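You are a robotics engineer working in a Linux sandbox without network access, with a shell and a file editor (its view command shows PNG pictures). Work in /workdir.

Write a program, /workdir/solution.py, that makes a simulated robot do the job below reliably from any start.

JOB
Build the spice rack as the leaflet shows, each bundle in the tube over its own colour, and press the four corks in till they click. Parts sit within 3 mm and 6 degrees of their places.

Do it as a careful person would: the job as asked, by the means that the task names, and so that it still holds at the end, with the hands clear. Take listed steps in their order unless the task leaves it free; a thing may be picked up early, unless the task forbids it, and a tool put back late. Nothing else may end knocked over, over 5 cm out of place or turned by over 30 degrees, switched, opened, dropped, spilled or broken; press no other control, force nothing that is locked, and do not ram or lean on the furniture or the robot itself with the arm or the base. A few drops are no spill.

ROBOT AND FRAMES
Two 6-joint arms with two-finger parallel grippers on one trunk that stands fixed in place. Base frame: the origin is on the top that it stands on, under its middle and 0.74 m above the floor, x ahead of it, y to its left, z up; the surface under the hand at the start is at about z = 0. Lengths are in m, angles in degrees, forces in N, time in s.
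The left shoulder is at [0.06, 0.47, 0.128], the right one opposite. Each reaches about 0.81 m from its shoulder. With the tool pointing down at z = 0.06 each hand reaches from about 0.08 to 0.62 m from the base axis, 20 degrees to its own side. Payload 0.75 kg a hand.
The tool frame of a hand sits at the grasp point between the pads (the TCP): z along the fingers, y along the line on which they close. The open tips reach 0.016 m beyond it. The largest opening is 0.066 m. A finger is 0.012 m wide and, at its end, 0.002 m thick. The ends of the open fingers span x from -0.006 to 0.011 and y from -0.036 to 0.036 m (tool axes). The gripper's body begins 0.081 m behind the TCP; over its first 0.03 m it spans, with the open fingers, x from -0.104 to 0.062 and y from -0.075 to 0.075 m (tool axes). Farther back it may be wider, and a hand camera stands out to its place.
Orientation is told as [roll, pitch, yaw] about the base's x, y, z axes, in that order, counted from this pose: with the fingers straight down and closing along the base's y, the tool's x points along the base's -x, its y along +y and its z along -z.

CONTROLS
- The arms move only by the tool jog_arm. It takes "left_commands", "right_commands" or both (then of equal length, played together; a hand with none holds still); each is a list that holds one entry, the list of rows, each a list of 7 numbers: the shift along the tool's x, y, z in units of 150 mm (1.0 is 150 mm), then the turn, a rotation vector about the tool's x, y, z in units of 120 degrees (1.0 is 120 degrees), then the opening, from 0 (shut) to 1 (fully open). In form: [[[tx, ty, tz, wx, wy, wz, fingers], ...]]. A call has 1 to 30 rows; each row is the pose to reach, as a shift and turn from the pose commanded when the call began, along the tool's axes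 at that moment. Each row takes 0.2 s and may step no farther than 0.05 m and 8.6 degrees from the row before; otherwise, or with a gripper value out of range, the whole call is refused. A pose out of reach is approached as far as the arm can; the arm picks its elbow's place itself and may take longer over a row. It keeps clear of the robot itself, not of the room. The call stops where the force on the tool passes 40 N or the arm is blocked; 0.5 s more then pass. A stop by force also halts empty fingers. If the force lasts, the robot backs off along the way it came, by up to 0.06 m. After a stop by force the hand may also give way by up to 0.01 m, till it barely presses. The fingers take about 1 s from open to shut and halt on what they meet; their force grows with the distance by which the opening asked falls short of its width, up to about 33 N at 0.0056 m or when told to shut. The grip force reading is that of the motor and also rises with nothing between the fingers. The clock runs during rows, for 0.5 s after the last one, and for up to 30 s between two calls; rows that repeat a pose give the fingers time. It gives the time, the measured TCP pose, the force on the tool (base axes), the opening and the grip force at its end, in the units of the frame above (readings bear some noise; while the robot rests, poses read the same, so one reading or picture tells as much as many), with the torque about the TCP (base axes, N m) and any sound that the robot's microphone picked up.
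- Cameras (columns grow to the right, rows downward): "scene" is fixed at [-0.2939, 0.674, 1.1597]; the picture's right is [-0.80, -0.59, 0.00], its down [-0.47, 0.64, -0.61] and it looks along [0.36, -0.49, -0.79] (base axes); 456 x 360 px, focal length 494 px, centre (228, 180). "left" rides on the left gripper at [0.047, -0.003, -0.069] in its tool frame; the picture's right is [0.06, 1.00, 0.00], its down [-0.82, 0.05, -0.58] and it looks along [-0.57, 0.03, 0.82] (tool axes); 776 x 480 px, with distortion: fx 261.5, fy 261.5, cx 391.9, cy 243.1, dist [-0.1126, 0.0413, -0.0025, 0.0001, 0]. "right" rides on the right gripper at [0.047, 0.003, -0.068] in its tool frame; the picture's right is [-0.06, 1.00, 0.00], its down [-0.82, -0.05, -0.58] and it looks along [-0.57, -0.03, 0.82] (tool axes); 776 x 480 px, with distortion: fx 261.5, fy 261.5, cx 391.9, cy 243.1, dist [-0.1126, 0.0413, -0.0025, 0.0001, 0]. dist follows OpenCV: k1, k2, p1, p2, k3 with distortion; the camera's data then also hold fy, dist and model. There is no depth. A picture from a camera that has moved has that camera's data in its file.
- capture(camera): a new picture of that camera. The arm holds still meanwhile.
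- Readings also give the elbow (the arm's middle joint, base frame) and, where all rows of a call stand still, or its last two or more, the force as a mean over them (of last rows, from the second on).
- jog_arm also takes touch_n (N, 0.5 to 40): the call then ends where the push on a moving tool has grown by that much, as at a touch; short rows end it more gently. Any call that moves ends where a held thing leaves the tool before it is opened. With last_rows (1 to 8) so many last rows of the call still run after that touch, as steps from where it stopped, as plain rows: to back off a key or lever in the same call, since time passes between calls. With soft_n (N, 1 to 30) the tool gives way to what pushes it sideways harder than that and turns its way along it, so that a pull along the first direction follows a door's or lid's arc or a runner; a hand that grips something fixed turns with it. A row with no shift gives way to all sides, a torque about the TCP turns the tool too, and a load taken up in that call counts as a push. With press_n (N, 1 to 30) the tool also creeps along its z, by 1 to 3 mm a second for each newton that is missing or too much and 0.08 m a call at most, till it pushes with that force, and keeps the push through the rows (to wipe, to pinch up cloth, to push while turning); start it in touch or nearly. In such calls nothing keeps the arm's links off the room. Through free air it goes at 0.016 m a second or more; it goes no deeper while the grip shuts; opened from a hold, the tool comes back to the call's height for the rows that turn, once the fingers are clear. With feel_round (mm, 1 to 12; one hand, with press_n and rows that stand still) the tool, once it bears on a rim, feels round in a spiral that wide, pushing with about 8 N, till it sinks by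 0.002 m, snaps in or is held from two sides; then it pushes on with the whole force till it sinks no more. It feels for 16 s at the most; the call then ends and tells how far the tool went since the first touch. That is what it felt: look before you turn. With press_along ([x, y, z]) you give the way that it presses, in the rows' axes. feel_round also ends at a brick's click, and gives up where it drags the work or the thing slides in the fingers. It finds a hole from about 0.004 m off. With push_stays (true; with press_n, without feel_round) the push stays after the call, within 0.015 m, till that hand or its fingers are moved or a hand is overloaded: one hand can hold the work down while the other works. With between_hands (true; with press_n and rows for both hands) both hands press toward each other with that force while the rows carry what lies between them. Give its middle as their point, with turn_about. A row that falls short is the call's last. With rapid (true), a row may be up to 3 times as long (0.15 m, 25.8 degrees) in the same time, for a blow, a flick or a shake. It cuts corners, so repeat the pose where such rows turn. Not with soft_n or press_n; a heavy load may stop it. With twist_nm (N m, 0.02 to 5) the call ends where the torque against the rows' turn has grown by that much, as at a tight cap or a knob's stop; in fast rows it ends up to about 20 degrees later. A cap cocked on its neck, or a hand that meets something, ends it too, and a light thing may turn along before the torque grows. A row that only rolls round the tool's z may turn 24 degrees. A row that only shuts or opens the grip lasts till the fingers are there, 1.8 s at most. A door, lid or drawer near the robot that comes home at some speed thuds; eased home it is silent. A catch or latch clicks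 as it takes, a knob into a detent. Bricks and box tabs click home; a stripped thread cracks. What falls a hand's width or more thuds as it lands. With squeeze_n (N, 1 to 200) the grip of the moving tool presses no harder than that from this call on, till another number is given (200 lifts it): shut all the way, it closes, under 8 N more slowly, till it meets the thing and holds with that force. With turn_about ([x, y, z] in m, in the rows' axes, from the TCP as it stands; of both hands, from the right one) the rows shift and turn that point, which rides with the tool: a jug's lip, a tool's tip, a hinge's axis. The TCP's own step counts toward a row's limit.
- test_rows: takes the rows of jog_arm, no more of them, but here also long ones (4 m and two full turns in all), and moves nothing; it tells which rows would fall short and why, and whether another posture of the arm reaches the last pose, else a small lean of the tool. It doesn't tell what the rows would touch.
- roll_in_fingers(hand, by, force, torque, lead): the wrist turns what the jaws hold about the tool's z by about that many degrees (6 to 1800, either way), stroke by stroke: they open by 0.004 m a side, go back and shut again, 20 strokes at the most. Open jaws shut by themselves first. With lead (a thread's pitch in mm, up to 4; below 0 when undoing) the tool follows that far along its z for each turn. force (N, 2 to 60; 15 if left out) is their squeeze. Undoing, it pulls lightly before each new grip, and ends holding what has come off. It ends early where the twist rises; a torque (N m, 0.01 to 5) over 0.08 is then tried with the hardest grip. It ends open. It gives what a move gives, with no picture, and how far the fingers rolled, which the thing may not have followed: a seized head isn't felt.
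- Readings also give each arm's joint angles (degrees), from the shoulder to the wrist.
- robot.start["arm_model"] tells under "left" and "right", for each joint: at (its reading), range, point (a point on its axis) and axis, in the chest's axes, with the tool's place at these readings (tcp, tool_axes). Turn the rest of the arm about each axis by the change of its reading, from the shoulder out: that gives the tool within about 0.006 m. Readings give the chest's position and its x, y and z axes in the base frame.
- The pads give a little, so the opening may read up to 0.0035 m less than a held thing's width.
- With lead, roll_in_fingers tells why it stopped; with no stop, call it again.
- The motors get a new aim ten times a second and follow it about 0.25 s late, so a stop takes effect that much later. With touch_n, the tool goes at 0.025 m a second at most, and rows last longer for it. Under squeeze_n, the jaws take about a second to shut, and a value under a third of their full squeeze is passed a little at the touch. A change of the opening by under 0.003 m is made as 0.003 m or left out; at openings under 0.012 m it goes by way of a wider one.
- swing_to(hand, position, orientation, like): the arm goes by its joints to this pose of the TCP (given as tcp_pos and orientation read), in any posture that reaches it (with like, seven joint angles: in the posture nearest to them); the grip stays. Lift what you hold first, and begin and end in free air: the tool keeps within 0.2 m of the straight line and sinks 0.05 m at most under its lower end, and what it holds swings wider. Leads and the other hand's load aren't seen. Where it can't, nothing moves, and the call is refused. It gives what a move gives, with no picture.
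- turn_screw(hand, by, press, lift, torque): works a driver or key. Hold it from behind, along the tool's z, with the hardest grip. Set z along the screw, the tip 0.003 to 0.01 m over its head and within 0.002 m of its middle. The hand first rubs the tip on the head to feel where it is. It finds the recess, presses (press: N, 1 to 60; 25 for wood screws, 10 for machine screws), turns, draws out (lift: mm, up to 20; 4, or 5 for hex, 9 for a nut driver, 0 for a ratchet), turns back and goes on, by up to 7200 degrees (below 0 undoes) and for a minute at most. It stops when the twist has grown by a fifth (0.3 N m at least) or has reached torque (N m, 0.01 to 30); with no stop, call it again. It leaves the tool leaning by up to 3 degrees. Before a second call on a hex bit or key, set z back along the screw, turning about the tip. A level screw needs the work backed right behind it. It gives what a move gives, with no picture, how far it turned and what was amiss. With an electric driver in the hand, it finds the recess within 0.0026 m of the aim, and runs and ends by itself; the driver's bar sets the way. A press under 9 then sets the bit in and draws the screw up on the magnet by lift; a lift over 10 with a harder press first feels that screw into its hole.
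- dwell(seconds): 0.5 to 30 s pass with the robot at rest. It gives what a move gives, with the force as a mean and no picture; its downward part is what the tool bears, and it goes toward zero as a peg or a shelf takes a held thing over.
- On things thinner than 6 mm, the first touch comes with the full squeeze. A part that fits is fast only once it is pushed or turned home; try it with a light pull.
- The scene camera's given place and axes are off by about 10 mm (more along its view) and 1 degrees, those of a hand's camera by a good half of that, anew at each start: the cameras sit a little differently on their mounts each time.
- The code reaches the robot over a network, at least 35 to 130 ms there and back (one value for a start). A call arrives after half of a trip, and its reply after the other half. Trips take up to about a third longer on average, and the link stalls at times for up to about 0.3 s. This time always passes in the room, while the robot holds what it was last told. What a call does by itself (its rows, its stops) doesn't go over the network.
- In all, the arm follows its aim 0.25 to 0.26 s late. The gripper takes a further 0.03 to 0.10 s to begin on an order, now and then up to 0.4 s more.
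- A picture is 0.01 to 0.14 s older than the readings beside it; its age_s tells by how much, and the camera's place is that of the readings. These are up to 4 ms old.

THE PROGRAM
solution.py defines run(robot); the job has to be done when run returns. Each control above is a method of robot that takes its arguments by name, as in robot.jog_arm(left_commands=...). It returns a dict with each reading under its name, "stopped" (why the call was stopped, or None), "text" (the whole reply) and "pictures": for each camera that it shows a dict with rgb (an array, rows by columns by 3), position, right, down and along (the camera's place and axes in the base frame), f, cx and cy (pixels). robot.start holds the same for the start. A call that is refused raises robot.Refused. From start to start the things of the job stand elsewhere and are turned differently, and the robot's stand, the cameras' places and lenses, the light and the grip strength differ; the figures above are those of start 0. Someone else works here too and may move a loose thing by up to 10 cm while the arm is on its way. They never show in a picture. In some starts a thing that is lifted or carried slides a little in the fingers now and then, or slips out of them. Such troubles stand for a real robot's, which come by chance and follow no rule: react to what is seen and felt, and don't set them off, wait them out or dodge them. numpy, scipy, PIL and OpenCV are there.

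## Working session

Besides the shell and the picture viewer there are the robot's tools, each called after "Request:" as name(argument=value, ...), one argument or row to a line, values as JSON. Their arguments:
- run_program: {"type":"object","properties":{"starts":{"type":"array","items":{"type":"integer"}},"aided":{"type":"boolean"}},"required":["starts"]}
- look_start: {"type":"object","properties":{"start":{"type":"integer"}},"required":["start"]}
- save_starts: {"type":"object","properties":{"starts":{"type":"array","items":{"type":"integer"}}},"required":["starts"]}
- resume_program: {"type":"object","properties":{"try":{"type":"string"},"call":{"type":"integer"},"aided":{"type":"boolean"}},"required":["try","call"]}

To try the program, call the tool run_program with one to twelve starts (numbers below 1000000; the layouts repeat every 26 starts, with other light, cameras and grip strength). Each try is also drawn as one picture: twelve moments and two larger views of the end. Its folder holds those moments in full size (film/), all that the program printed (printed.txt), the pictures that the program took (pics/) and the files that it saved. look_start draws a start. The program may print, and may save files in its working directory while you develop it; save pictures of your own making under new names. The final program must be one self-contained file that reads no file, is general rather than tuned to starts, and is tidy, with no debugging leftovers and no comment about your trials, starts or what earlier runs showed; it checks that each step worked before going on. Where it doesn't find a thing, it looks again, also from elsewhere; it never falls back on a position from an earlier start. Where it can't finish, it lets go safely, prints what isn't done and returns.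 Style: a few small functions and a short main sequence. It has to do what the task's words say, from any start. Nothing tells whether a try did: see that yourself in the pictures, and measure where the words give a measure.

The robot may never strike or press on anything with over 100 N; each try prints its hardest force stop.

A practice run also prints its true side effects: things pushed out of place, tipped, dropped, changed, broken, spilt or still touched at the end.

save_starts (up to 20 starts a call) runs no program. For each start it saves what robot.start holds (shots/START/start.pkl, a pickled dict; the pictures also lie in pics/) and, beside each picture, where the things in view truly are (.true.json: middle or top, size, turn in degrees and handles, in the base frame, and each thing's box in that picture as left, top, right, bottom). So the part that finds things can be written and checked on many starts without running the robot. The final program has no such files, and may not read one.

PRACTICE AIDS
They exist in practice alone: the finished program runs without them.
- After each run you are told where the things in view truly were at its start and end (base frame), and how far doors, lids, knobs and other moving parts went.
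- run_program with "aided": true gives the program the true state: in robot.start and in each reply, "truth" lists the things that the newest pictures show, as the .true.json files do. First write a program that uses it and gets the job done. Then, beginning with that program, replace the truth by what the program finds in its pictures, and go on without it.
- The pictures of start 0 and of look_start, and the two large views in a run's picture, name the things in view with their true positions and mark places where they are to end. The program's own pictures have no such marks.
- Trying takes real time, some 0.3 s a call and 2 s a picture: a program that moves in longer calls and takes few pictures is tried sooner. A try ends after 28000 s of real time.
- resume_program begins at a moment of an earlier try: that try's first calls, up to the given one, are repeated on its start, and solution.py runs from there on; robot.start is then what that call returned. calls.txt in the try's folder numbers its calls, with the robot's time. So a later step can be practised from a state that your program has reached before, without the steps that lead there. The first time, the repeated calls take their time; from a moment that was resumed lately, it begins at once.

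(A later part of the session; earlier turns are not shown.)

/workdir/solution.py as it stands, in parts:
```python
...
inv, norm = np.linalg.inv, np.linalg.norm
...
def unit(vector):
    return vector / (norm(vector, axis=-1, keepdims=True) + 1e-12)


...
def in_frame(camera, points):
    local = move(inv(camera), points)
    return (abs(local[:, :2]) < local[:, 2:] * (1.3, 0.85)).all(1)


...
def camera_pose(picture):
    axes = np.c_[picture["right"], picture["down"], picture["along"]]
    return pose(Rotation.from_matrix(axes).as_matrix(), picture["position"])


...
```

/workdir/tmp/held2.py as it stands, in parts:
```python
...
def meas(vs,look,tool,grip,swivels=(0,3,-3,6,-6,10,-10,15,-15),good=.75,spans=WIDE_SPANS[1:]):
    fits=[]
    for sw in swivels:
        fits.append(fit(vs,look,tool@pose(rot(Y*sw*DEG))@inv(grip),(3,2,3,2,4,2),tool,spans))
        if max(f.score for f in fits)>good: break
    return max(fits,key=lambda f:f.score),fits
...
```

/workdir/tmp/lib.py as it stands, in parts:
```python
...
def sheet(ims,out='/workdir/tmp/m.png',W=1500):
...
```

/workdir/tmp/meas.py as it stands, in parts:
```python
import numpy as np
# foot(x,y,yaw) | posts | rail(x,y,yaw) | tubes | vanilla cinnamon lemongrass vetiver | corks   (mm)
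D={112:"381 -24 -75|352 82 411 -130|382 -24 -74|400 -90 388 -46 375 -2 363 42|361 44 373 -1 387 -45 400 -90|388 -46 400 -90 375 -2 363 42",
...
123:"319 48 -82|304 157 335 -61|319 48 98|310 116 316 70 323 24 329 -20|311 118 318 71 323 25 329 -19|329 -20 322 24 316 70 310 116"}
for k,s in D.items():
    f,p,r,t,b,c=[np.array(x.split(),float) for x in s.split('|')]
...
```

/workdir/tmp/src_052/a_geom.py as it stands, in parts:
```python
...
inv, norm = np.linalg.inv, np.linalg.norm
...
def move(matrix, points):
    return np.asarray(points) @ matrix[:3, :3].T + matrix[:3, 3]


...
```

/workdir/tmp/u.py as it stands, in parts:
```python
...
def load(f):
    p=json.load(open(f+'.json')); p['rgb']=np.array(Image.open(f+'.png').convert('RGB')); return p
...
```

Request:
run_program(
  starts=[124,125,126,127,128,129,130,131,132,133,134,135],
)

```text
start 124: the program ran to its end; ended at 1457 s after 854 calls; force stops 0; side effects: none; picture: runs/057_start124/film.png
truly, at the start (base frame, m): basalt foot middle [0.398, 0.036, 0.017], turned 89.0 degrees; rack post middle [0.291, 0.227, 0.011], turned 11.0 degrees; rack post middle [0.252, -0.349, 0.011], turned 120.0 degrees; rack rail middle [0.205, 0.399, 0.008], turned -89.0 degrees; spice tube middle [0.269, -0.235, 0.013], turned 88.0 degrees; spice tube middle [0.265, -0.19, 0.013], turned 90.0 degrees; spice tube middle [0.245, -0.138, 0.013], turned 90.0 degrees; spice tube middle [0.445, -0.23, 0.013], turned 90.0 degrees; vanilla bundle middle [0.219, -0.28, 0.008], turned 94.0 degrees; cinnamon bundle middle [0.41, -0.129, 0.008], turned 96.0 degrees; lemongrass bundle middle [0.433, -0.187, 0.008], turned 92.0 degrees; vetiver bundle middle [0.416, -0.302, 0.008], turned 85.0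 degrees; tube cork middle [0.398, -0.376, 0.013], turned 25.0 degrees; tube cork middle [0.548, -0.312, 0.013], turned -169.0 degrees; tube cork middle [0.257, -0.054, 0.013], turned 108.0 degrees; tube cork middle [0.267, 0.058, 0.013], turned 86.0 degrees
truly, at the end (base frame, m): basalt foot middle [0.398, 0.036, 0.017], turned 89.0 degrees; rack post middle [0.4, 0.147, 0.063], turned 32.0 degrees; rack post middle [0.396, -0.073, 0.063], turned 101.0 degrees; rack rail middle [0.398, 0.037, 0.101], turned 89.0 degrees; spice tube middle [0.399, 0.105, 0.093], turned 124.0 degrees; spice tube middle [0.399, 0.059, 0.093], turned 117.0 degrees; spice tube middle [0.398, 0.014, 0.093], turned 103.0 degrees; spice tube middle [0.397, -0.033, 0.093], turned 95.0 degrees; vanilla bundle middle [0.398, -0.035, 0.085], turned -140.0 degrees; cinnamon bundle middle [0.398, 0.015, 0.085], turned 28.0 degrees; lemongrass bundle middle [0.397, 0.058, 0.085], turned -67.0 degrees; vetiver bundle middle [0.401, 0.106, 0.085], turned 122.0 degrees; tube cork middle [0.398, 0.014, 0.174], turned -84.0 degrees; tube cork middle [0.397, -0.033, 0.174], turned -131.0 degrees; tube cork middle [0.399, 0.105, 0.174], turned 27.0 degrees; tube cork middle [0.399, 0.059, 0.174], turned 101.0 degrees
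The rack is built and all four corks have clicked.

start 125: the program ran to its end; ended at 1459 s after 866 calls; force stops 1, the hardest at 40 N; side effects: none; picture: runs/057_start125/film.png
truly, at the start (base frame, m): basalt foot middle [0.295, 0.112, 0.017], turned 175.0 degrees; rack post middle [0.229, 0.394, 0.011], turned 18.0 degrees; rack post middle [0.208, -0.297, 0.011], turned 95.0 degrees; rack rail middle [0.314, 0.462, 0.008], turned -90.0 degrees; spice tube middle [0.255, -0.186, 0.013], turned 94.0 degrees; spice tube middle [0.265, -0.14, 0.013], turned 90.0 degrees; spice tube middle [0.254, 0.027, 0.013], turned 89.0 degrees; spice tube middle [0.445, -0.18, 0.013], turned 90.0 degrees; vanilla bundle middle [0.364, -0.271, 0.008], turned 91.0 degrees; cinnamon bundle middle [0.436, -0.063, 0.008], turned 98.0 degrees; lemongrass bundle middle [0.435, -0.13, 0.008], turned 90.0 degrees; vetiver bundle middle [0.415, -0.23, 0.008], turned 90.0 degrees; tube cork middle [0.322, -0.338, 0.013], turned 72.0 degrees; tube cork middle [0.571, -0.194, 0.013], turned -114.0 degrees; tube cork middle [0.45, 0.231, 0.013], turned 153.0 degrees; tube cork middle [0.463, 0.042, 0.013], turned 11.0 degrees
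truly, at the end (base frame, m): basalt foot middle [0.295, 0.112, 0.017], turned 175.0 degrees; rack post middle [0.186, 0.121, 0.063], turned -100.0 degrees; rack post middle [0.405, 0.103, 0.063], turned 94.0 degrees; rack rail middle [0.295, 0.112, 0.101], turned 176.0 degrees; spice tube middle [0.273, 0.114, 0.093], turned 177.0 degrees; spice tube middle [0.227, 0.117, 0.093], turned 149.0 degrees; spice tube middle [0.364, 0.107, 0.093], turned -21.0 degrees; spice tube middle [0.319, 0.11, 0.093], turned 172.0 degrees; vanilla bundle middle [0.362, 0.108, 0.085], turned 173.0 degrees; cinnamon bundle middle [0.317, 0.109, 0.085], turned -44.0 degrees; lemongrass bundle middle [0.273, 0.116, 0.085], turned -42.0 degrees; vetiver bundle middle [0.228, 0.117, 0.085], turned 172.0 degrees; tube cork middle [0.227, 0.117, 0.174], turned -121.0 degrees; tube cork middle [0.319, 0.11, 0.174], turned -150.0 degrees; tube cork middle [0.364, 0.107, 0.174], turned -23.0 degrees; tube cork middle [0.273, 0.114, 0.174], turned 7.0 degrees
Setback: the rail is no longer where it lay.
The rack is built and all four corks have clicked.

start 126: the program ran to its end; ended at 1519 s after 888 calls; force stops 0; side effects: none; picture: runs/057_start126/film.png
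truly, at the start (base frame, m): basalt foot middle [0.311, -0.037, 0.017], turned -41.0 degrees; rack post middle [0.261, 0.303, 0.011], turned 0.0 degrees; rack post middle [0.232, -0.404, 0.011], turned 86.0 degrees; rack rail middle [0.204, 0.322, 0.008], turned -93.0 degrees; spice tube middle [0.265, -0.28, 0.013], turned 90.0 degrees; spice tube middle [0.265, -0.24, 0.013], turned 90.0 degrees; spice tube middle [0.251, -0.186, 0.013], turned 91.0 degrees; spice tube middle [0.448, -0.281, 0.013], turned 88.0 degrees; vanilla bundle middle [0.24, -0.353, 0.008], turned 80.0 degrees; cinnamon bundle middle [0.416, -0.192, 0.008], turned 86.0 degrees; lemongrass bundle middle [0.435, -0.23, 0.008], turned 90.0 degrees; vetiver bundle middle [0.411, -0.37, 0.008], turned 102.0 degrees; tube cork middle [0.261, -0.46, 0.013], turned 12.0 degrees; tube cork middle [0.588, -0.302, 0.013], turned -161.0 degrees; tube cork middle [0.334, 0.293, 0.013], turned -31.0 degrees; tube cork middle [0.311, 0.168, 0.013], turned 164.0 degrees
truly, at the end (base frame, m): basalt foot middle [0.311, -0.037, 0.017], turned -41.0 degrees; rack post middle [0.228, 0.035, 0.063], turned 28.0 degrees; rack post middle [0.394, -0.109, 0.063], turned 105.0 degrees; rack rail middle [0.311, -0.037, 0.101], turned 139.0 degrees; spice tube middle [0.329, -0.052, 0.093], turned 153.0 degrees; spice tube middle [0.363, -0.082, 0.093], turned -125.0 degrees; spice tube middle [0.294, -0.023, 0.093], turned 126.0 degrees; spice tube middle [0.259, 0.007, 0.093], turned 118.0 degrees; vanilla bundle middle [0.26, 0.009, 0.085], turned 144.0 degrees; cinnamon bundle middle [0.295, -0.024, 0.085], turned 2.0 degrees; lemongrass bundle middle [0.33, -0.054, 0.085], turned 53.0 degrees; vetiver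 bundle middle [0.364, -0.082, 0.085], turned -136.0 degrees; tube cork middle [0.363, -0.082, 0.174], turned -94.0 degrees; tube cork middle [0.294, -0.023, 0.174], turned -151.0 degrees; tube cork middle [0.329, -0.052, 0.174], turned 147.0 degrees; tube cork middle [0.259, 0.007, 0.174], turned -46.0 degrees
Setback: the rail is no longer where it lay.
The rack is built and all four corks have clicked.

start 127: the program ran to its end; ended at 1459 s after 876 calls; force stops 0; side effects: none; picture: runs/057_start127/film.png
truly, at the start (base frame, m): basalt foot middle [0.249, 0.11, 0.017], turned 7.0 degrees; rack post middle [0.179, 0.362, 0.011], turned 6.0 degrees; rack post middle [0.251, -0.285, 0.011], turned 71.0 degrees; rack rail middle [0.188, 0.245, 0.008], turned 2.0 degrees; spice tube middle [0.219, -0.184, 0.013], turned 89.0 degrees; spice tube middle [0.215, -0.14, 0.013], turned 90.0 degrees; spice tube middle [0.185, -0.051, 0.013], turned 95.0 degrees; spice tube middle [0.408, -0.175, 0.013], turned 92.0 degrees; vanilla bundle middle [0.205, -0.23, 0.008], turned 90.0 degrees; cinnamon bundle middle [0.38, -0.054, 0.008], turned 105.0 degrees; lemongrass bundle middle [0.385, -0.13, 0.008], turned 90.0 degrees; vetiver bundle middle [0.387, -0.252, 0.008], turned 96.0 degrees; tube cork middle [0.369, -0.352, 0.013], turned -29.0 degrees; tube cork middle [0.526, -0.214, 0.013], turned 64.0 degrees; tube cork middle [0.23, 0.001, 0.013], turned 9.0 degrees; tube cork middle [0.264, 0.38, 0.013], turned -169.0 degrees
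truly, at the end (base frame, m): basalt foot middle [0.249, 0.11, 0.017], turned 7.0 degrees; rack post middle [0.358, 0.124, 0.063], turned 41.0 degrees; rack post middle [0.14, 0.095, 0.063], turned 130.0 degrees; rack rail middle [0.249, 0.109, 0.101], turned 7.0 degrees; spice tube middle [0.272, 0.112, 0.093], turned -168.0 degrees; spice tube middle [0.226, 0.107, 0.093], turned -176.0 degrees; spice tube middle [0.318, 0.118, 0.093], turned -168.0 degrees; spice tube middle [0.181, 0.101, 0.093], turned -174.0 degrees; vanilla bundle middle [0.179, 0.101, 0.085], turned -135.0 degrees; cinnamon bundle middle [0.225, 0.108, 0.085], turned 32.0 degrees; lemongrass bundle middle [0.271, 0.114, 0.085], turned -17.0 degrees; vetiver bundle middle [0.319, 0.119, 0.085], turned -156.0 degrees; tube cork middle [0.226, 0.107, 0.174], turned -177.0 degrees; tube cork middle [0.181, 0.101, 0.174], turned 53.0 degrees; tube cork middle [0.272, 0.112, 0.174], turned -122.0 degrees; tube cork middle [0.318, 0.118, 0.174], turned 41.0 degrees
Setback: the cinnamon bundle could not be gripped.
The rack is built and all four corks have clicked.

start 128: the program ran to its end; ended at 1538 s after 902 calls; force stops 2, the hardest at 40 N; side effects: none; picture: runs/057_start128/film.png
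truly, at the start (base frame, m): basalt foot middle [0.356, 0.048, 0.017], turned -95.0 degrees; rack post middle [0.209, 0.254, 0.011], turned -11.0 degrees; rack post middle [0.3, -0.332, 0.011], turned -92.0 degrees; rack rail middle [0.346, 0.34, 0.008], turned -90.0 degrees; spice tube middle [0.265, -0.23, 0.013], turned 90.0 degrees; spice tube middle [0.265, -0.19, 0.013], turned 90.0 degrees; spice tube middle [0.195, -0.059, 0.013], turned 86.0 degrees; spice tube middle [0.449, -0.233, 0.013], turned 94.0 degrees; vanilla bundle middle [0.245, -0.269, 0.008], turned 90.0 degrees; cinnamon bundle middle [0.423, -0.129, 0.008], turned 81.0 degrees; lemongrass bundle middle [0.435, -0.178, 0.008], turned 88.0 degrees; vetiver bundle middle [0.418, -0.284, 0.008], turned 83.0 degrees; tube cork middle [0.296, -0.399, 0.013], turned 88.0 degrees; tube cork middle [0.564, -0.297, 0.013], turned 13.0 degrees; tube cork middle [0.428, 0.23, 0.013], turned -163.0 degrees; tube cork middle [0.271, 0.185, 0.013], turned -171.0 degrees
truly, at the end (base frame, m): basalt foot middle [0.356, 0.048, 0.017], turned -95.0 degrees; rack post middle [0.365, 0.158, 0.063], turned -50.0 degrees; rack post middle [0.346, -0.061, 0.063], turned 50.0 degrees; rack rail middle [0.356, 0.048, 0.101], turned 85.0 degrees; spice tube middle [0.358, 0.07, 0.093], turned 110.0 degrees; spice tube middle [0.354, 0.025, 0.093], turned -139.0 degrees; spice tube middle [0.362, 0.116, 0.093], turned 77.0 degrees; spice tube middle [0.351, -0.021, 0.093], turned -172.0 degrees; vanilla bundle middle [0.36, 0.114, 0.085], turned 123.0 degrees; cinnamon bundle middle [0.358, 0.069, 0.085], turned 103.0 degrees; lemongrass bundle middle [0.355, 0.024, 0.085], turned -21.0 degrees; vetiver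 bundle middle [0.348, -0.021, 0.085], turned -168.0 degrees; tube cork middle [0.354, 0.025, 0.174], turned -52.0 degrees; tube cork middle [0.351, -0.021, 0.174], turned 29.0 degrees; tube cork middle [0.358, 0.07, 0.174], turned -97.0 degrees; tube cork middle [0.362, 0.116, 0.174], turned 114.0 degrees
The rack is built and all four corks have clicked.

start 129: the program ran to its end; ended at 2042 s after 1209 calls; force stops 0; side effects: none; picture: runs/057_start129/film.png
truly, at the start (base frame, m): basalt foot middle [0.346, 0.041, 0.017], turned -102.0 degrees; rack post middle [0.401, 0.248, 0.011], turned 11.0 degrees; rack post middle [0.251, -0.352, 0.011], turned -109.0 degrees; rack rail middle [0.196, 0.395, 0.008], turned -92.0 degrees; spice tube middle [0.269, -0.237, 0.013], turned 91.0 degrees; spice tube middle [0.265, -0.19, 0.013], turned 90.0 degrees; spice tube middle [0.265, -0.15, 0.013], turned 90.0 degrees; spice tube middle [0.466, -0.231, 0.013], turned 87.0 degrees; vanilla bundle middle [0.234, -0.298, 0.008], turned 89.0 degrees; cinnamon bundle middle [0.431, -0.13, 0.008], turned 85.0 degrees; lemongrass bundle middle [0.434, -0.174, 0.008], turned 88.0 degrees; vetiver bundle middle [0.443, -0.309, 0.008], turned 108.0 degrees; tube cork middle [0.351, -0.405, 0.013], turned 55.0 degrees; tube cork middle [0.574, -0.314, 0.013], turned 136.0 degrees; tube cork middle [0.472, 0.088, 0.013], turned 152.0 degrees; tube cork middle [0.29, 0.322, 0.013], turned 148.0 degrees
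truly, at the end (base frame, m): basalt foot middle [0.346, 0.041, 0.017], turned -102.0 degrees; rack post middle [0.368, 0.149, 0.063], turned -137.0 degrees; rack post middle [0.324, -0.067, 0.063], turned 160.0 degrees; rack rail middle [0.346, 0.041, 0.101], turned -102.0 degrees; spice tube middle [0.36, 0.109, 0.093], turned 125.0 degrees; spice tube middle [0.342, 0.018, 0.093], turned -131.0 degrees; spice tube middle [0.333, -0.027, 0.093], turned -124.0 degrees; spice tube middle [0.351, 0.063, 0.093], turned 115.0 degrees; vanilla bundle middle [0.362, 0.11, 0.085], turned 103.0 degrees; cinnamon bundle middle [0.35, 0.065, 0.085], turned 93.0 degrees; lemongrass bundle middle [0.344, 0.017, 0.085], turned -175.0 degrees; vetiver bundle middle [0.331, -0.025, 0.085], turned 39.0 degrees; tube cork middle [0.333, -0.027, 0.174], turned 175.0 degrees; tube cork middle [0.342, 0.018, 0.174], turned -136.0 degrees; tube cork middle [0.36, 0.109, 0.174], turned 22.0 degrees; tube cork middle [0.351, 0.063, 0.174], turned 92.0 degrees
Setback: the cork could not be gripped.
Setback: the rail is not in the fingers.
Setback: the vanilla bundle is not in the fingers.
Setback: the lemongrass bundle is not in the fingers.
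Setback: the right arm finds no free way.
The rack is built and all four corks have clicked.

start 130: the program ran to its end; ended at 1621 s after 951 calls; force stops 2, the hardest at 40 N; side effects: none; picture: runs/057_start130/film.png
truly, at the start (base frame, m): basalt foot middle [0.407, 0.076, 0.017], turned 79.0 degrees; rack post middle [0.327, 0.371, 0.011], turned -18.0 degrees; rack post middle [0.325, -0.321, 0.011], turned -96.0 degrees; rack rail middle [0.2, 0.365, 0.008], turned -92.0 degrees; spice tube middle [0.266, -0.236, 0.013], turned 94.0 degrees; spice tube middle [0.265, -0.19, 0.013], turned 90.0 degrees; spice tube middle [0.261, -0.14, 0.013], turned 91.0 degrees; spice tube middle [0.447, -0.226, 0.013], turned 91.0 degrees; vanilla bundle middle [0.255, -0.28, 0.008], turned 90.0 degrees; cinnamon bundle middle [0.432, -0.095, 0.008], turned 100.0 degrees; lemongrass bundle middle [0.431, -0.179, 0.008], turned 95.0 degrees; vetiver bundle middle [0.415, -0.28, 0.008], turned 90.0 degrees; tube cork middle [0.288, -0.423, 0.013], turned 30.0 degrees; tube cork middle [0.573, -0.315, 0.013], turned 51.0 degrees; tube cork middle [0.299, 0.254, 0.013], turned -159.0 degrees; tube cork middle [0.281, -0.047, 0.013], turned -81.0 degrees
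truly, at the end (base frame, m): basalt foot middle [0.407, 0.076, 0.017], turned 80.0 degrees; rack post middle [0.427, 0.184, 0.063], turned 38.0 degrees; rack post middle [0.387, -0.032, 0.063], turned 135.0 degrees; rack rail middle [0.407, 0.076, 0.101], turned 80.0 degrees; spice tube middle [0.411, 0.098, 0.093], turned 142.0 degrees; spice tube middle [0.403, 0.053, 0.093], turned -179.0 degrees; spice tube middle [0.395, 0.008, 0.093], turned 172.0 degrees; spice tube middle [0.419, 0.144, 0.093], turned 127.0 degrees; vanilla bundle middle [0.396, 0.007, 0.085], turned -155.0 degrees; cinnamon bundle middle [0.404, 0.054, 0.085], turned -8.0 degrees; lemongrass bundle middle [0.411, 0.1, 0.085], turned -22.0 degrees; vetiver bundle middle [0.418, 0.145, 0.085], turned 130.0 degrees; tube cork middle [0.395, 0.008, 0.174], turned -63.0 degrees; tube cork middle [0.403, 0.053, 0.174], turned 35.0 degrees; tube cork middle [0.419, 0.144, 0.174], turned -92.0 degrees; tube cork middle [0.411, 0.098, 0.174], turned -135.0 degrees
Setback: the right arm finds no free way.
The rack is built and all four corks have clicked.

start 131: the program ran to its end; ended at 1490 s after 873 calls; force stops 0; side effects: none; picture: runs/057_start131/film.png
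truly, at the start (base frame, m): basalt foot middle [0.295, -0.025, 0.017], turned 73.0 degrees; rack post middle [0.248, 0.225, 0.011], turned 6.0 degrees; rack post middle [0.184, -0.368, 0.011], turned -99.0 degrees; rack rail middle [0.144, 0.151, 0.008], turned -81.0 degrees; spice tube middle [0.207, -0.291, 0.013], turned 88.0 degrees; spice tube middle [0.215, -0.24, 0.013], turned 90.0 degrees; spice tube middle [0.215, -0.2, 0.013], turned 90.0 degrees; spice tube middle [0.41, -0.282, 0.013], turned 87.0 degrees; vanilla bundle middle [0.205, -0.33, 0.008], turned 90.0 degrees; cinnamon bundle middle [0.383, -0.189, 0.008], turned 90.0 degrees; lemongrass bundle middle [0.385, -0.23, 0.008], turned 90.0 degrees; vetiver bundle middle [0.414, -0.355, 0.008], turned 61.0 degrees; tube cork middle [0.169, -0.129, 0.013], turned 134.0 degrees; tube cork middle [0.528, -0.322, 0.013], turned 121.0 degrees; tube cork middle [0.188, 0.325, 0.013], turned -144.0 degrees; tube cork middle [0.353, 0.174, 0.013], turned 1.0 degrees
truly, at the end (base frame, m): basalt foot middle [0.295, -0.025, 0.017], turned 73.0 degrees; rack post middle [0.327, 0.08, 0.063], turned 30.0 degrees; rack post middle [0.262, -0.13, 0.063], turned 153.0 degrees; rack rail middle [0.295, -0.025, 0.101], turned 73.0 degrees; spice tube middle [0.315, 0.04, 0.093], turned -145.0 degrees; spice tube middle [0.288, -0.047, 0.093], turned -120.0 degrees; spice tube middle [0.274, -0.091, 0.093], turned -125.0 degrees; spice tube middle [0.302, -0.003, 0.093], turned 54.0 degrees; vanilla bundle middle [0.273, -0.09, 0.085], turned -122.0 degrees; cinnamon bundle middle [0.288, -0.048, 0.085], turned -145.0 degrees; lemongrass bundle middle [0.3, -0.004, 0.085], turned 29.0 degrees; vetiver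 bundle middle [0.316, 0.042, 0.085], turned 160.0 degrees; tube cork middle [0.274, -0.091, 0.174], turned -105.0 degrees; tube cork middle [0.288, -0.047, 0.174], turned -178.0 degrees; tube cork middle [0.302, -0.003, 0.174], turned 67.0 degrees; tube cork middle [0.315, 0.04, 0.174], turned -13.0 degrees
The rack is built and all four corks have clicked.

start 132: the program ran to its end; ended at 1526 s after 888 calls; force stops 0; side effects: none; picture: runs/057_start132/film.png
truly, at the start (base frame, m): basalt foot middle [0.346, 0.011, 0.017], turned -171.0 degrees; rack post middle [0.292, 0.361, 0.011], turned -1.0 degrees; rack post middle [0.22, -0.279, 0.011], turned 88.0 degrees; rack rail middle [0.196, 0.401, 0.008], turned -89.0 degrees; spice tube middle [0.241, -0.186, 0.013], turned 93.0 degrees; spice tube middle [0.265, -0.14, 0.013], turned 90.0 degrees; spice tube middle [0.253, -0.093, 0.013], turned 89.0 degrees; spice tube middle [0.441, -0.171, 0.013], turned 89.0 degrees; vanilla bundle middle [0.256, -0.234, 0.008], turned 88.0 degrees; cinnamon bundle middle [0.426, -0.089, 0.008], turned 89.0 degrees; lemongrass bundle middle [0.435, -0.13, 0.008], turned 90.0 degrees; vetiver bundle middle [0.421, -0.219, 0.008], turned 89.0 degrees; tube cork middle [0.301, -0.429, 0.013], turned -52.0 degrees; tube cork middle [0.556, -0.215, 0.013], turned -65.0 degrees; tube cork middle [0.214, 0.185, 0.013], turned -19.0 degrees; tube cork middle [0.402, 0.422, 0.013], turned 101.0 degrees
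truly, at the end (base frame, m): basalt foot middle [0.346, 0.011, 0.017], turned -171.0 degrees; rack post middle [0.237, -0.006, 0.063], turned 21.0 degrees; rack post middle [0.455, 0.028, 0.063], turned 88.0 degrees; rack rail middle [0.346, 0.011, 0.101], turned 9.0 degrees; spice tube middle [0.369, 0.014, 0.093], turned 177.0 degrees; spice tube middle [0.414, 0.021, 0.093], turned -158.0 degrees; spice tube middle [0.278, 0.0, 0.093], turned 23.0 degrees; spice tube middle [0.324, 0.007, 0.093], turned 178.0 degrees; vanilla bundle middle [0.414, 0.023, 0.085], turned 14.0 degrees; cinnamon bundle middle [0.37, 0.012, 0.085], turned -179.0 degrees; lemongrass bundle middle [0.324, 0.006, 0.085], turned 27.0 degrees; vetiver bundle middle [0.276, -0.001, 0.085], turned -156.0 degrees; tube cork middle [0.414, 0.021, 0.174], turned 155.0 degrees; tube cork middle [0.324, 0.007, 0.174], turned -79.0 degrees; tube cork middle [0.369, 0.014, 0.174], turned 126.0 degrees; tube cork middle [0.278, 0.0, 0.174], turned -145.0 degrees
The rack is built and all four corks have clicked.

start 133: the program ran to its end; ended at 1509 s after 868 calls; force stops 0; side effects: none; picture: runs/057_start133/film.png
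truly, at the start (base frame, m): basalt foot middle [0.31, 0.018, 0.017], turned -108.0 degrees; rack post middle [0.298, 0.305, 0.011], turned 0.0 degrees; rack post middle [0.275, -0.362, 0.011], turned -91.0 degrees; rack rail middle [0.208, 0.329, 0.008], turned -93.0 degrees; spice tube middle [0.265, -0.28, 0.013], turned 90.0 degrees; spice tube middle [0.265, -0.24, 0.013], turned 90.0 degrees; spice tube middle [0.201, -0.174, 0.013], turned 83.0 degrees; spice tube middle [0.469, -0.279, 0.013], turned 98.0 degrees; vanilla bundle middle [0.25, -0.325, 0.008], turned 88.0 degrees; cinnamon bundle middle [0.421, -0.173, 0.008], turned 102.0 degrees; lemongrass bundle middle [0.435, -0.23, 0.008], turned 90.0 degrees; vetiver bundle middle [0.418, -0.334, 0.008], turned 84.0 degrees; tube cork middle [0.396, -0.433, 0.013], turned 91.0 degrees; tube cork middle [0.543, -0.347, 0.013], turned 114.0 degrees; tube cork middle [0.381, 0.214, 0.013], turned 44.0 degrees; tube cork middle [0.448, -0.078, 0.013], turned 174.0 degrees
truly, at the end (base frame, m): basalt foot middle [0.31, 0.018, 0.017], turned -108.0 degrees; rack post middle [0.344, 0.123, 0.063], turned 52.0 degrees; rack post middle [0.276, -0.086, 0.063], turned 172.0 degrees; rack rail middle [0.31, 0.018, 0.101], turned 72.0 degrees; spice tube middle [0.317, 0.04, 0.093], turned -146.0 degrees; spice tube middle [0.332, 0.084, 0.093], turned -154.0 degrees; spice tube middle [0.303, -0.004, 0.093], turned -143.0 degrees; spice tube middle [0.289, -0.048, 0.093], turned -155.0 degrees; cinnamon bundle middle [0.316, 0.038, 0.085], turned 176.0 degrees; lemongrass bundle middle [0.301, -0.005, 0.085], turned 36.0 degrees; vetiver bundle middle [0.289, -0.046, 0.085], turned -128.0 degrees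; tube cork middle [0.332, 0.084, 0.174], turned -75.0 degrees; tube cork middle [0.303, -0.004, 0.174], turned -163.0 degrees; tube cork middle [0.317, 0.04, 0.174], turned 33.0 degrees; tube cork middle [0.289, -0.048, 0.174], turned 61.0 degrees
The rack is built and all four corks have clicked.

start 134: the program ran to its end; ended at 1431 s after 840 calls; force stops 1, the hardest at 40 N; side effects: none; picture: runs/057_start134/film.png
truly, at the start (base frame, m): basalt foot middle [0.351, -0.033, 0.017], turned -159.0 degrees; rack post middle [0.265, 0.253, 0.011], turned -29.0 degrees; rack post middle [0.229, -0.43, 0.011], turned 86.0 degrees; rack rail middle [0.317, 0.122, 0.008], turned -176.0 degrees; spice tube middle [0.259, -0.335, 0.013], turned 88.0 degrees; spice tube middle [0.265, -0.29, 0.013], turned 90.0 degrees; spice tube middle [0.353, -0.191, 0.013], turned 91.0 degrees; spice tube middle [0.445, -0.33, 0.013], turned 90.0 degrees; vanilla bundle middle [0.221, -0.383, 0.008], turned 89.0 degrees; cinnamon bundle middle [0.435, -0.24, 0.008], turned 90.0 degrees; lemongrass bundle middle [0.429, -0.274, 0.008], turned 90.0 degrees; vetiver bundle middle [0.451, -0.39, 0.008], turned 101.0 degrees; tube cork middle [0.38, -0.508, 0.013], turned -136.0 degrees; tube cork middle [0.589, -0.42, 0.013], turned 157.0 degrees; tube cork middle [0.221, -0.222, 0.013], turned 75.0 degrees; tube cork middle [0.297, 0.369, 0.013], turned 149.0 degrees
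truly, at the end (base frame, m): basalt foot middle [0.351, -0.033, 0.017], turned -159.0 degrees; rack post middle [0.453, 0.007, 0.063], turned -9.0 degrees; rack post middle [0.248, -0.072, 0.063], turned 54.0 degrees; rack rail middle [0.351, -0.033, 0.101], turned -159.0 degrees; spice tube middle [0.33, -0.04, 0.093], turned -175.0 degrees; spice tube middle [0.373, -0.024, 0.093], turned -169.0 degrees; spice tube middle [0.415, -0.007, 0.093], turned -159.0 degrees; spice tube middle [0.287, -0.057, 0.093], turned 165.0 degrees; vanilla bundle middle [0.413, -0.007, 0.085], turned -175.0 degrees; cinnamon bundle middle [0.37, -0.024, 0.085], turned 21.0 degrees; lemongrass bundle middle [0.328, -0.042, 0.085], turned 37.0 degrees; vetiver bundle middle [0.288, -0.059, 0.085], turned 53.0 degrees; tube cork middle [0.373, -0.024, 0.174], turned 130.0 degrees; tube cork middle [0.33, -0.04, 0.174], turned -145.0 degrees; tube cork middle [0.415, -0.007, 0.174], turned -11.0 degrees; tube cork middle [0.287, -0.057, 0.174], turned -51.0 degrees
The rack is built and all four corks have clicked.

start 135: the program ran to its end; ended at 1742 s after 1053 calls; force stops 1, the hardest at 41 N; side effects: none; picture: runs/057_start135/film.png
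truly, at the start (base frame, m): basalt foot middle [0.298, -0.024, 0.017], turned -90.0 degrees; rack post middle [0.222, 0.263, 0.011], turned 19.0 degrees; rack post middle [0.231, -0.408, 0.011], turned -127.0 degrees; rack rail middle [0.328, 0.302, 0.008], turned 78.0 degrees; spice tube middle [0.215, -0.28, 0.013], turned 90.0 degrees; spice tube middle [0.215, -0.24, 0.013], turned 90.0 degrees; spice tube middle [0.2, -0.191, 0.013], turned 92.0 degrees; spice tube middle [0.395, -0.28, 0.013], turned 90.0 degrees; vanilla bundle middle [0.194, -0.326, 0.008], turned 82.0 degrees; cinnamon bundle middle [0.378, -0.2, 0.008], turned 91.0 degrees; lemongrass bundle middle [0.385, -0.236, 0.008], turned 88.0 degrees; vetiver bundle middle [0.384, -0.334, 0.008], turned 85.0 degrees; tube cork middle [0.32, -0.427, 0.013], turned 164.0 degrees; tube cork middle [0.49, -0.339, 0.013], turned 28.0 degrees; tube cork middle [0.404, 0.051, 0.013], turned 105.0 degrees; tube cork middle [0.213, 0.012, 0.013], turned -54.0 degrees
truly, at the end (base frame, m): basalt foot middle [0.298, -0.024, 0.017], turned -90.0 degrees; rack post middle [0.297, 0.086, 0.063], turned 21.0 degrees; rack post middle [0.299, -0.134, 0.063], turned -10.0 degrees; rack rail middle [0.298, -0.023, 0.101], turned -89.0 degrees; spice tube middle [0.298, 0.0, 0.093], turned 119.0 degrees; spice tube middle [0.299, -0.092, 0.093], turned -147.0 degrees; spice tube middle [0.299, -0.046, 0.093], turned -120.0 degrees; spice tube middle [0.297, 0.045, 0.093], turned 133.0 degrees; vanilla bundle middle [0.299, 0.045, 0.085], turned -72.0 degrees; cinnamon bundle middle [0.298, 0.002, 0.085], turned -179.0 degrees; lemongrass bundle middle [0.299, -0.047, 0.085], turned 23.0 degrees; vetiver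 bundle middle [0.299, -0.093, 0.085], turned -3.0 degrees; tube cork middle [0.299, -0.092, 0.174], turned 170.0 degrees; tube cork middle [0.299, -0.046, 0.174], turned -108.0 degrees; tube cork middle [0.298, 0.0, 0.174], turned 132.0 degrees; tube cork middle [0.297, 0.045, 0.174], turned -98.0 degrees
Setback: the post is no longer where it lay.
Setback: the vanilla bundle is not in the fingers.
Setback: the lemongrass bundle is not in the fingers.
The rack is built and all four corks have clicked.
```

```bash
cd /workdir && python - <<'EOF'
exec(open('/workdir/tmp/lib.py').read())
import json
fs=sorted(glob.glob('runs/057_start133/pics/*.png'),key=lambda f:int(f.split('/')[-1].split('_')[0]))
P=np.array([.332,.084,.1]); out=[]
for f in fs[::-1][:22]:
    if 'scene' in f: continue
    p=json.load(open(f[:-3]+'json')); C=camera_pose(p)
    if in_frame(C,np.array([P+Z*.06,P-Z*.04])).all(): out.append((abs(unit(C[:3,3]-P)[2])+norm(C[:3,3]-P),f))
out=[f for _,f in sorted(out)[:12:4]]; print(out, fs[-1])
sheet([cv2.convertScaleAbs(cv2.imread(f)[...,::-1],alpha=1.4) for f in out]+[cv2.imread('runs/057_start133/film.png')[600:,:640,::-1]],W=1560)
EOF
python - <<'EOF'
import re
s=open('/workdir/tmp/meas.py').read()
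D='''D={124:"398 36 89|400 147 396 -73|398 37 89|399 105 399 59 398 14 397 -33|398 -35 398 15 397 58 401 106|398 14 397 -33 399 105 399 59",
125:"295 112 175|186 121 405 103|295 112 176|273 114 227 117 364 107 319 110|362 108 317 109 273 116 228 117|227 117 319 110 364 107 273 114",
126:"311 -37 -41|228 35 394 -109|311 -37 139|329 -52 363 -82 294 -23 259 7|260 9 295 -24 330 -54 364 -82|363 -82 294 -23 329 -52 259 7",
127:"249 110 7|358 124 140 95|249 109 7|272 112 226 107 318 118 181 101|179 101 225 108 271 114 319 119|226 107 181 101 272 112 318 118",
128:"356 48 -95|365 158 346 -61|356 48 85|358 70 354 25 362 116 351 -21|360 114 358 69 355 24 348 -21|354 25 351 -21 358 70 362 116",
129:"346 41 -102|368 149 324 -67|346 41 -102|360 109 342 18 333 -27 351 63|362 110 350 65 344 17 331 -25|333 -27 342 18 360 109 351 63",
130:"407 76 80|427 184 387 -32|407 76 80|411 98 403 53 395 8 419 144|396 7 404 54 411 100 418 145|395 8 403 53 419 144 411 98",
131:"295 -25 73|327 80 262 -130|295 -25 73|315 40 288 -47 274 -91 302 -3|273 -90 288 -48 300 -4 316 42|274 -91 288 -47 302 -3 315 40",
132:"346 11 -171|237 -6 455 28|346 11 9|369 14 414 21 278 0 324 7|414 23 370 12 324 6 276 -1|414 21 324 7 369 14 278 0",
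133:"310 18 -108|344 123 276 -86|310 18 72|317 40 332 84 303 -4 289 -48|332 84 316 38 301 -5 289 -46|332 84 303 -4 317 40 289 -48",
134:"351 -33 -159|453 7 248 -72|351 -33 -159|330 -40 373 -24 415 -7 287 -57|413 -7 370 -24 328 -42 288 -59|373 -24 330 -40 415 -7 287 -57",
135:"298 -24 -90|297 86 299 -134|298 -23 -89|298 0 299 -92 299 -46 297 45|299 45 298 2 299 -47 299 -93|299 -92 299 -46 298 0 297 45"}
'''
exec('import numpy as np\n'+D+s[s.index('for k,s in D'):])
print('(133: vanilla not listed; its tube stands in for it)')
EOF
cmp solution.py runs/057_start135/solution.py && echo same
```

```text
['runs/057_start133/pics/869_left.png', 'runs/057_start133/pics/825_left.png', 'runs/057_start133/pics/828_left.png'] runs/057_start133/pics/879_left.png
124 posts 1.0 rail 1.0 (0 deg) tubes 1.1 bundles(own colour) 2.3 corks 1.1
125 posts 0.8 rail 0.0 (1 deg) tubes 1.3 bundles(own colour) 2.7 corks 1.3
126 posts 0.2 rail 0.0 (0 deg) tubes 1.3 bundles(own colour) 2.5 corks 1.3
127 posts 1.6 rail 1.0 (0 deg) tubes 0.8 bundles(own colour) 1.6 corks 0.8
128 posts 0.7 rail 0.0 (0 deg) tubes 1.0 bundles(own colour) 3.4 corks 1.0
129 posts 1.0 rail 0.0 (0 deg) tubes 1.4 bundles(own colour) 3.2 corks 1.4
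130 posts 1.0 rail 0.0 (0 deg) tubes 0.7 bundles(own colour) 1.4 corks 0.7
131 posts 0.9 rail 0.0 (0 deg) tubes 1.0 bundles(own colour) 2.1 corks 1.0
132 posts 0.4 rail 0.0 (0 deg) tubes 0.8 bundles(own colour) 2.9 corks 0.8
133 posts 0.6 rail 0.0 (0 deg) tubes 0.8 bundles(own colour) 2.2 corks 0.8
134 posts 0.9 rail 0.0 (0 deg) tubes 1.3 bundles(own colour) 2.7 corks 1.3
135 posts 1.0 rail 1.0 (1 deg) tubes 1.4 bundles(own colour) 3.0 corks 1.4
(133: vanilla not listed; its tube stands in for it)
same
```

View /workdir/tmp/m.png

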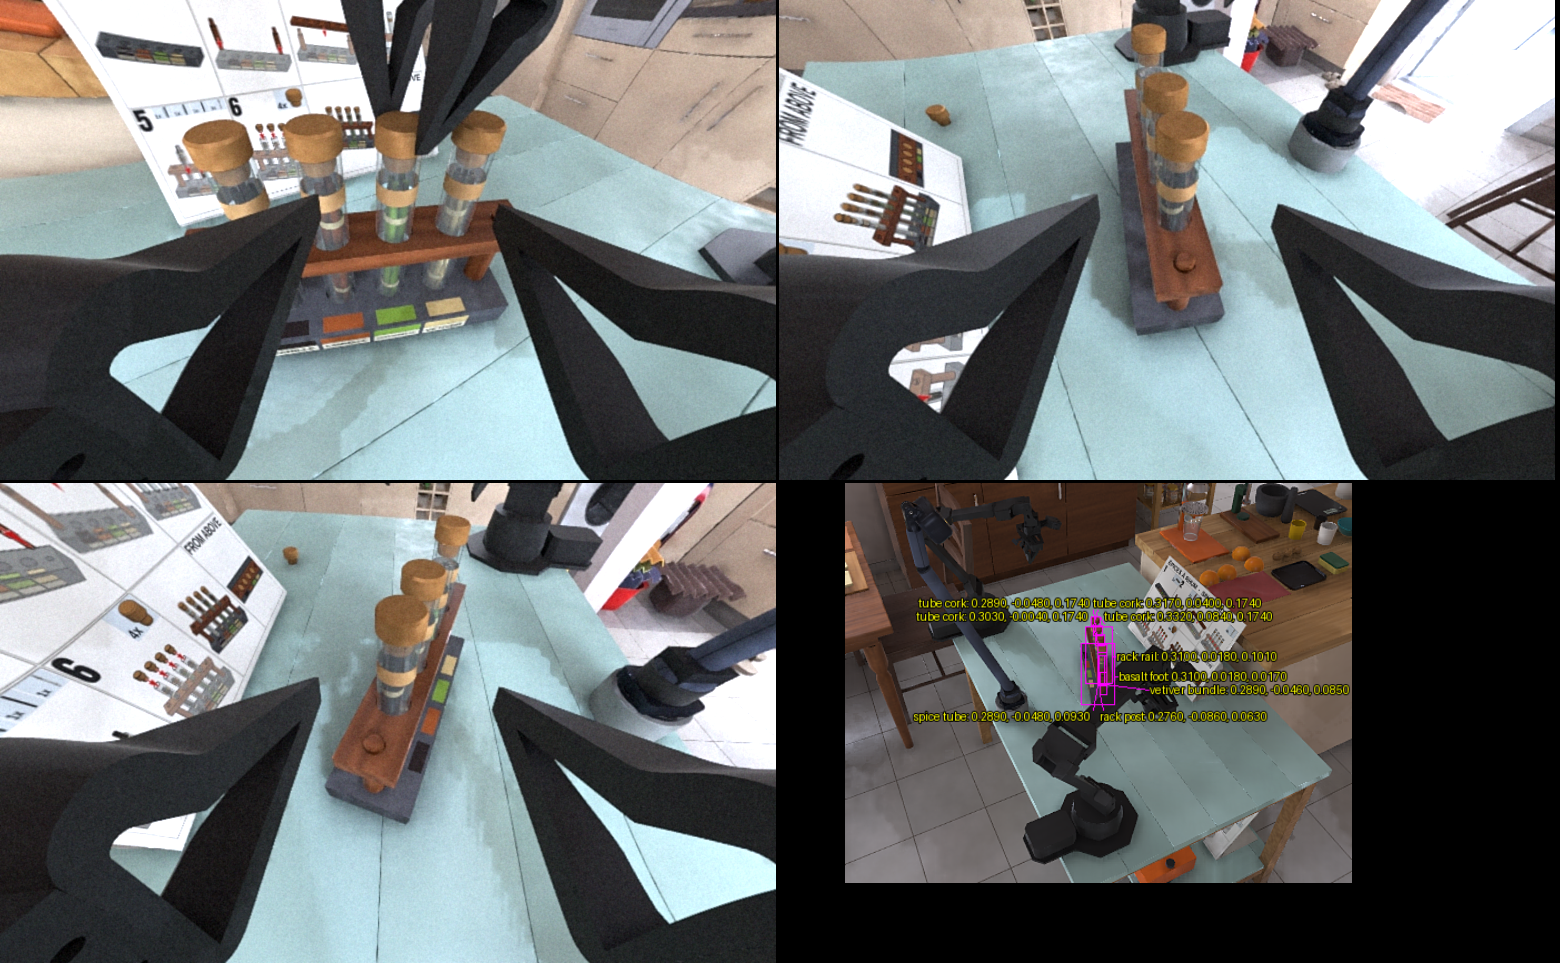

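```bash
cd /workdir && python - <<'EOF'
exec(open('/workdir/tmp/lib.py').read())
import json
fs=sorted(glob.glob('runs/057_start133/pics/*.png'),key=lambda f:int(f.split('/')[-1].split('_')[0]))
P=np.array([.332,.084,.11]); ims=[]
for f in fs[::-1][:60]:
    if 'scene' in f: continue
    p=json.load(open(f[:-3]+'json')); C=camera_pose(p)
    if in_frame(C,np.array([P+Z*.06,P-Z*.06])).all() and norm(C[:3,3]-P)<.26:
        l=move(inv(C),P); u,v=(l[:2]/l[2]*p['f']+[p['cx'],p['cy']]).astype(int)
        im=cv2.imread(f)[max(v-90,0):v+90,max(u-60,0):u+60,::-1]
        im=cv2.resize(cv2.convertScaleAbs(im,alpha=1.4),None,fx=2,fy=2,interpolation=cv2.INTER_CUBIC)
        cv2.putText(im,f.split('/')[-1][:-4],(2,14),0,.5,(255,255,0)); ims.append(im)
sheet(ims[:12])
EOF
python -c "
import json,glob
t=json.load(open(glob.glob('/workdir/shots/5/pics/*scene.true.json')[0]))['things']
for x in t:
    if 'bundle' in x['name'] or 'tube' == x['name'][-4:] or 'foot' in x['name']: print({k:v for k,v in x.items() if k!='box'})
" | head -8 | cut -c1-300
```

```text
{'name': 'basalt foot', 'centre': [0.298, -0.024, 0.017], 'size': [0.26, 0.084, 0.033], 'yaw': -90.0, 'tilt': 0, 'foot_top_z': [0.0, 0.033]}
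{'name': 'spice tube', 'centre': [0.215, -0.28, 0.013], 'size': [0.026, 0.026, 0.16], 'yaw': 90.0, 'tilt': 90, 'foot_top_z': [0.0, 0.026]}
{'name': 'spice tube', 'centre': [0.215, -0.24, 0.013], 'size': [0.026, 0.026, 0.16], 'yaw': 90.0, 'tilt': 90, 'foot_top_z': [0.0, 0.026]}
{'name': 'spice tube', 'centre': [0.2, -0.191, 0.013], 'size': [0.026, 0.026, 0.16], 'yaw': 92.0, 'tilt': 90, 'foot_top_z': [0.0, 0.026]}
{'name': 'spice tube', 'centre': [0.395, -0.28, 0.013], 'size': [0.026, 0.026, 0.16], 'yaw': 90.0, 'tilt': 90, 'foot_top_z': [0.0, 0.026]}
{'name': 'vanilla bundle', 'centre': [0.194, -0.326, 0.008], 'size': [0.016, 0.016, 0.136], 'yaw': 82.0, 'tilt': 90, 'foot_top_z': [0.0, 0.016]}
{'name': 'cinnamon bundle', 'centre': [0.378, -0.2, 0.008], 'size': [0.016, 0.016, 0.136], 'yaw': 91.0, 'tilt': 90, 'foot_top_z': [0.0, 0.016]}
{'name': 'lemongrass bundle', 'centre': [0.385, -0.236, 0.008], 'size': [0.016, 0.016, 0.136], 'yaw': 88.0, 'tilt': 90, 'foot_top_z': [0.0, 0.016]}
```

View /workdir/tmp/m.png

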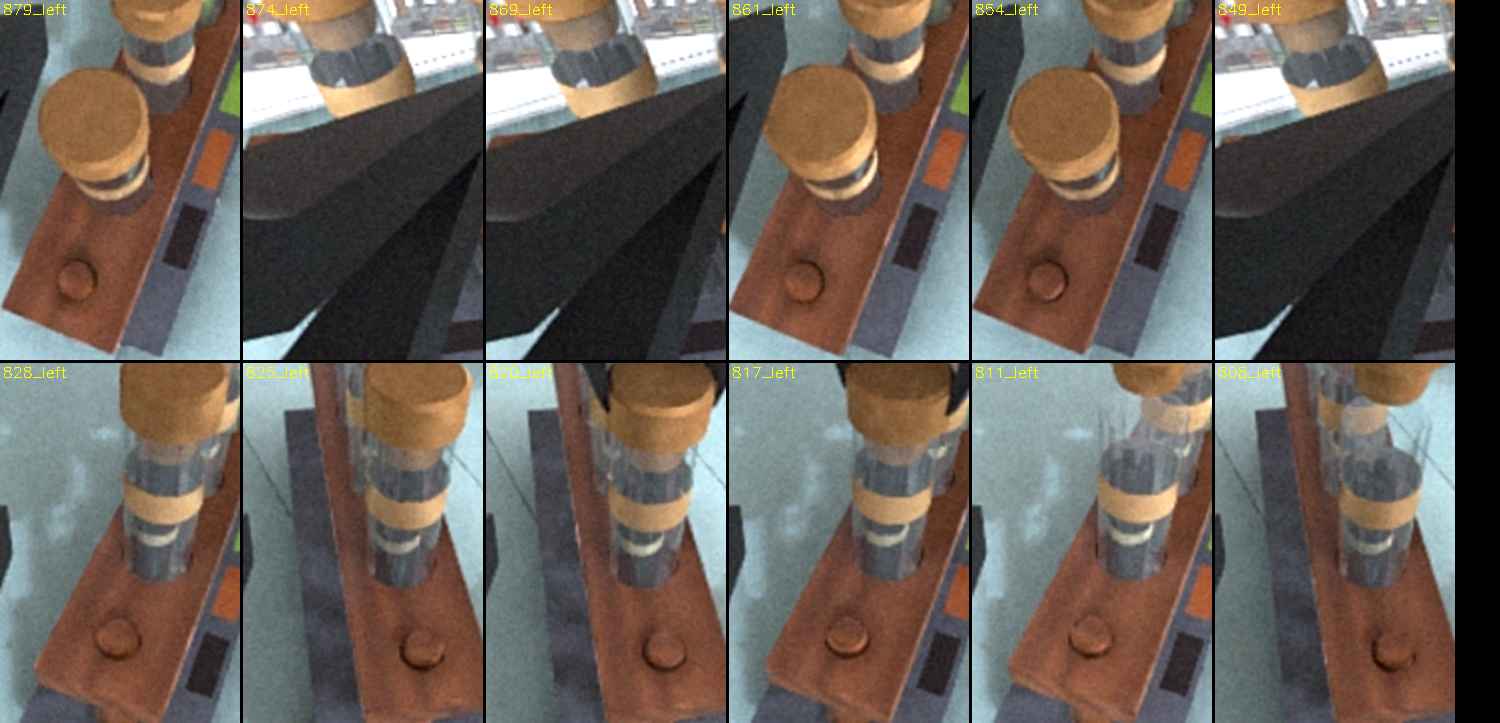

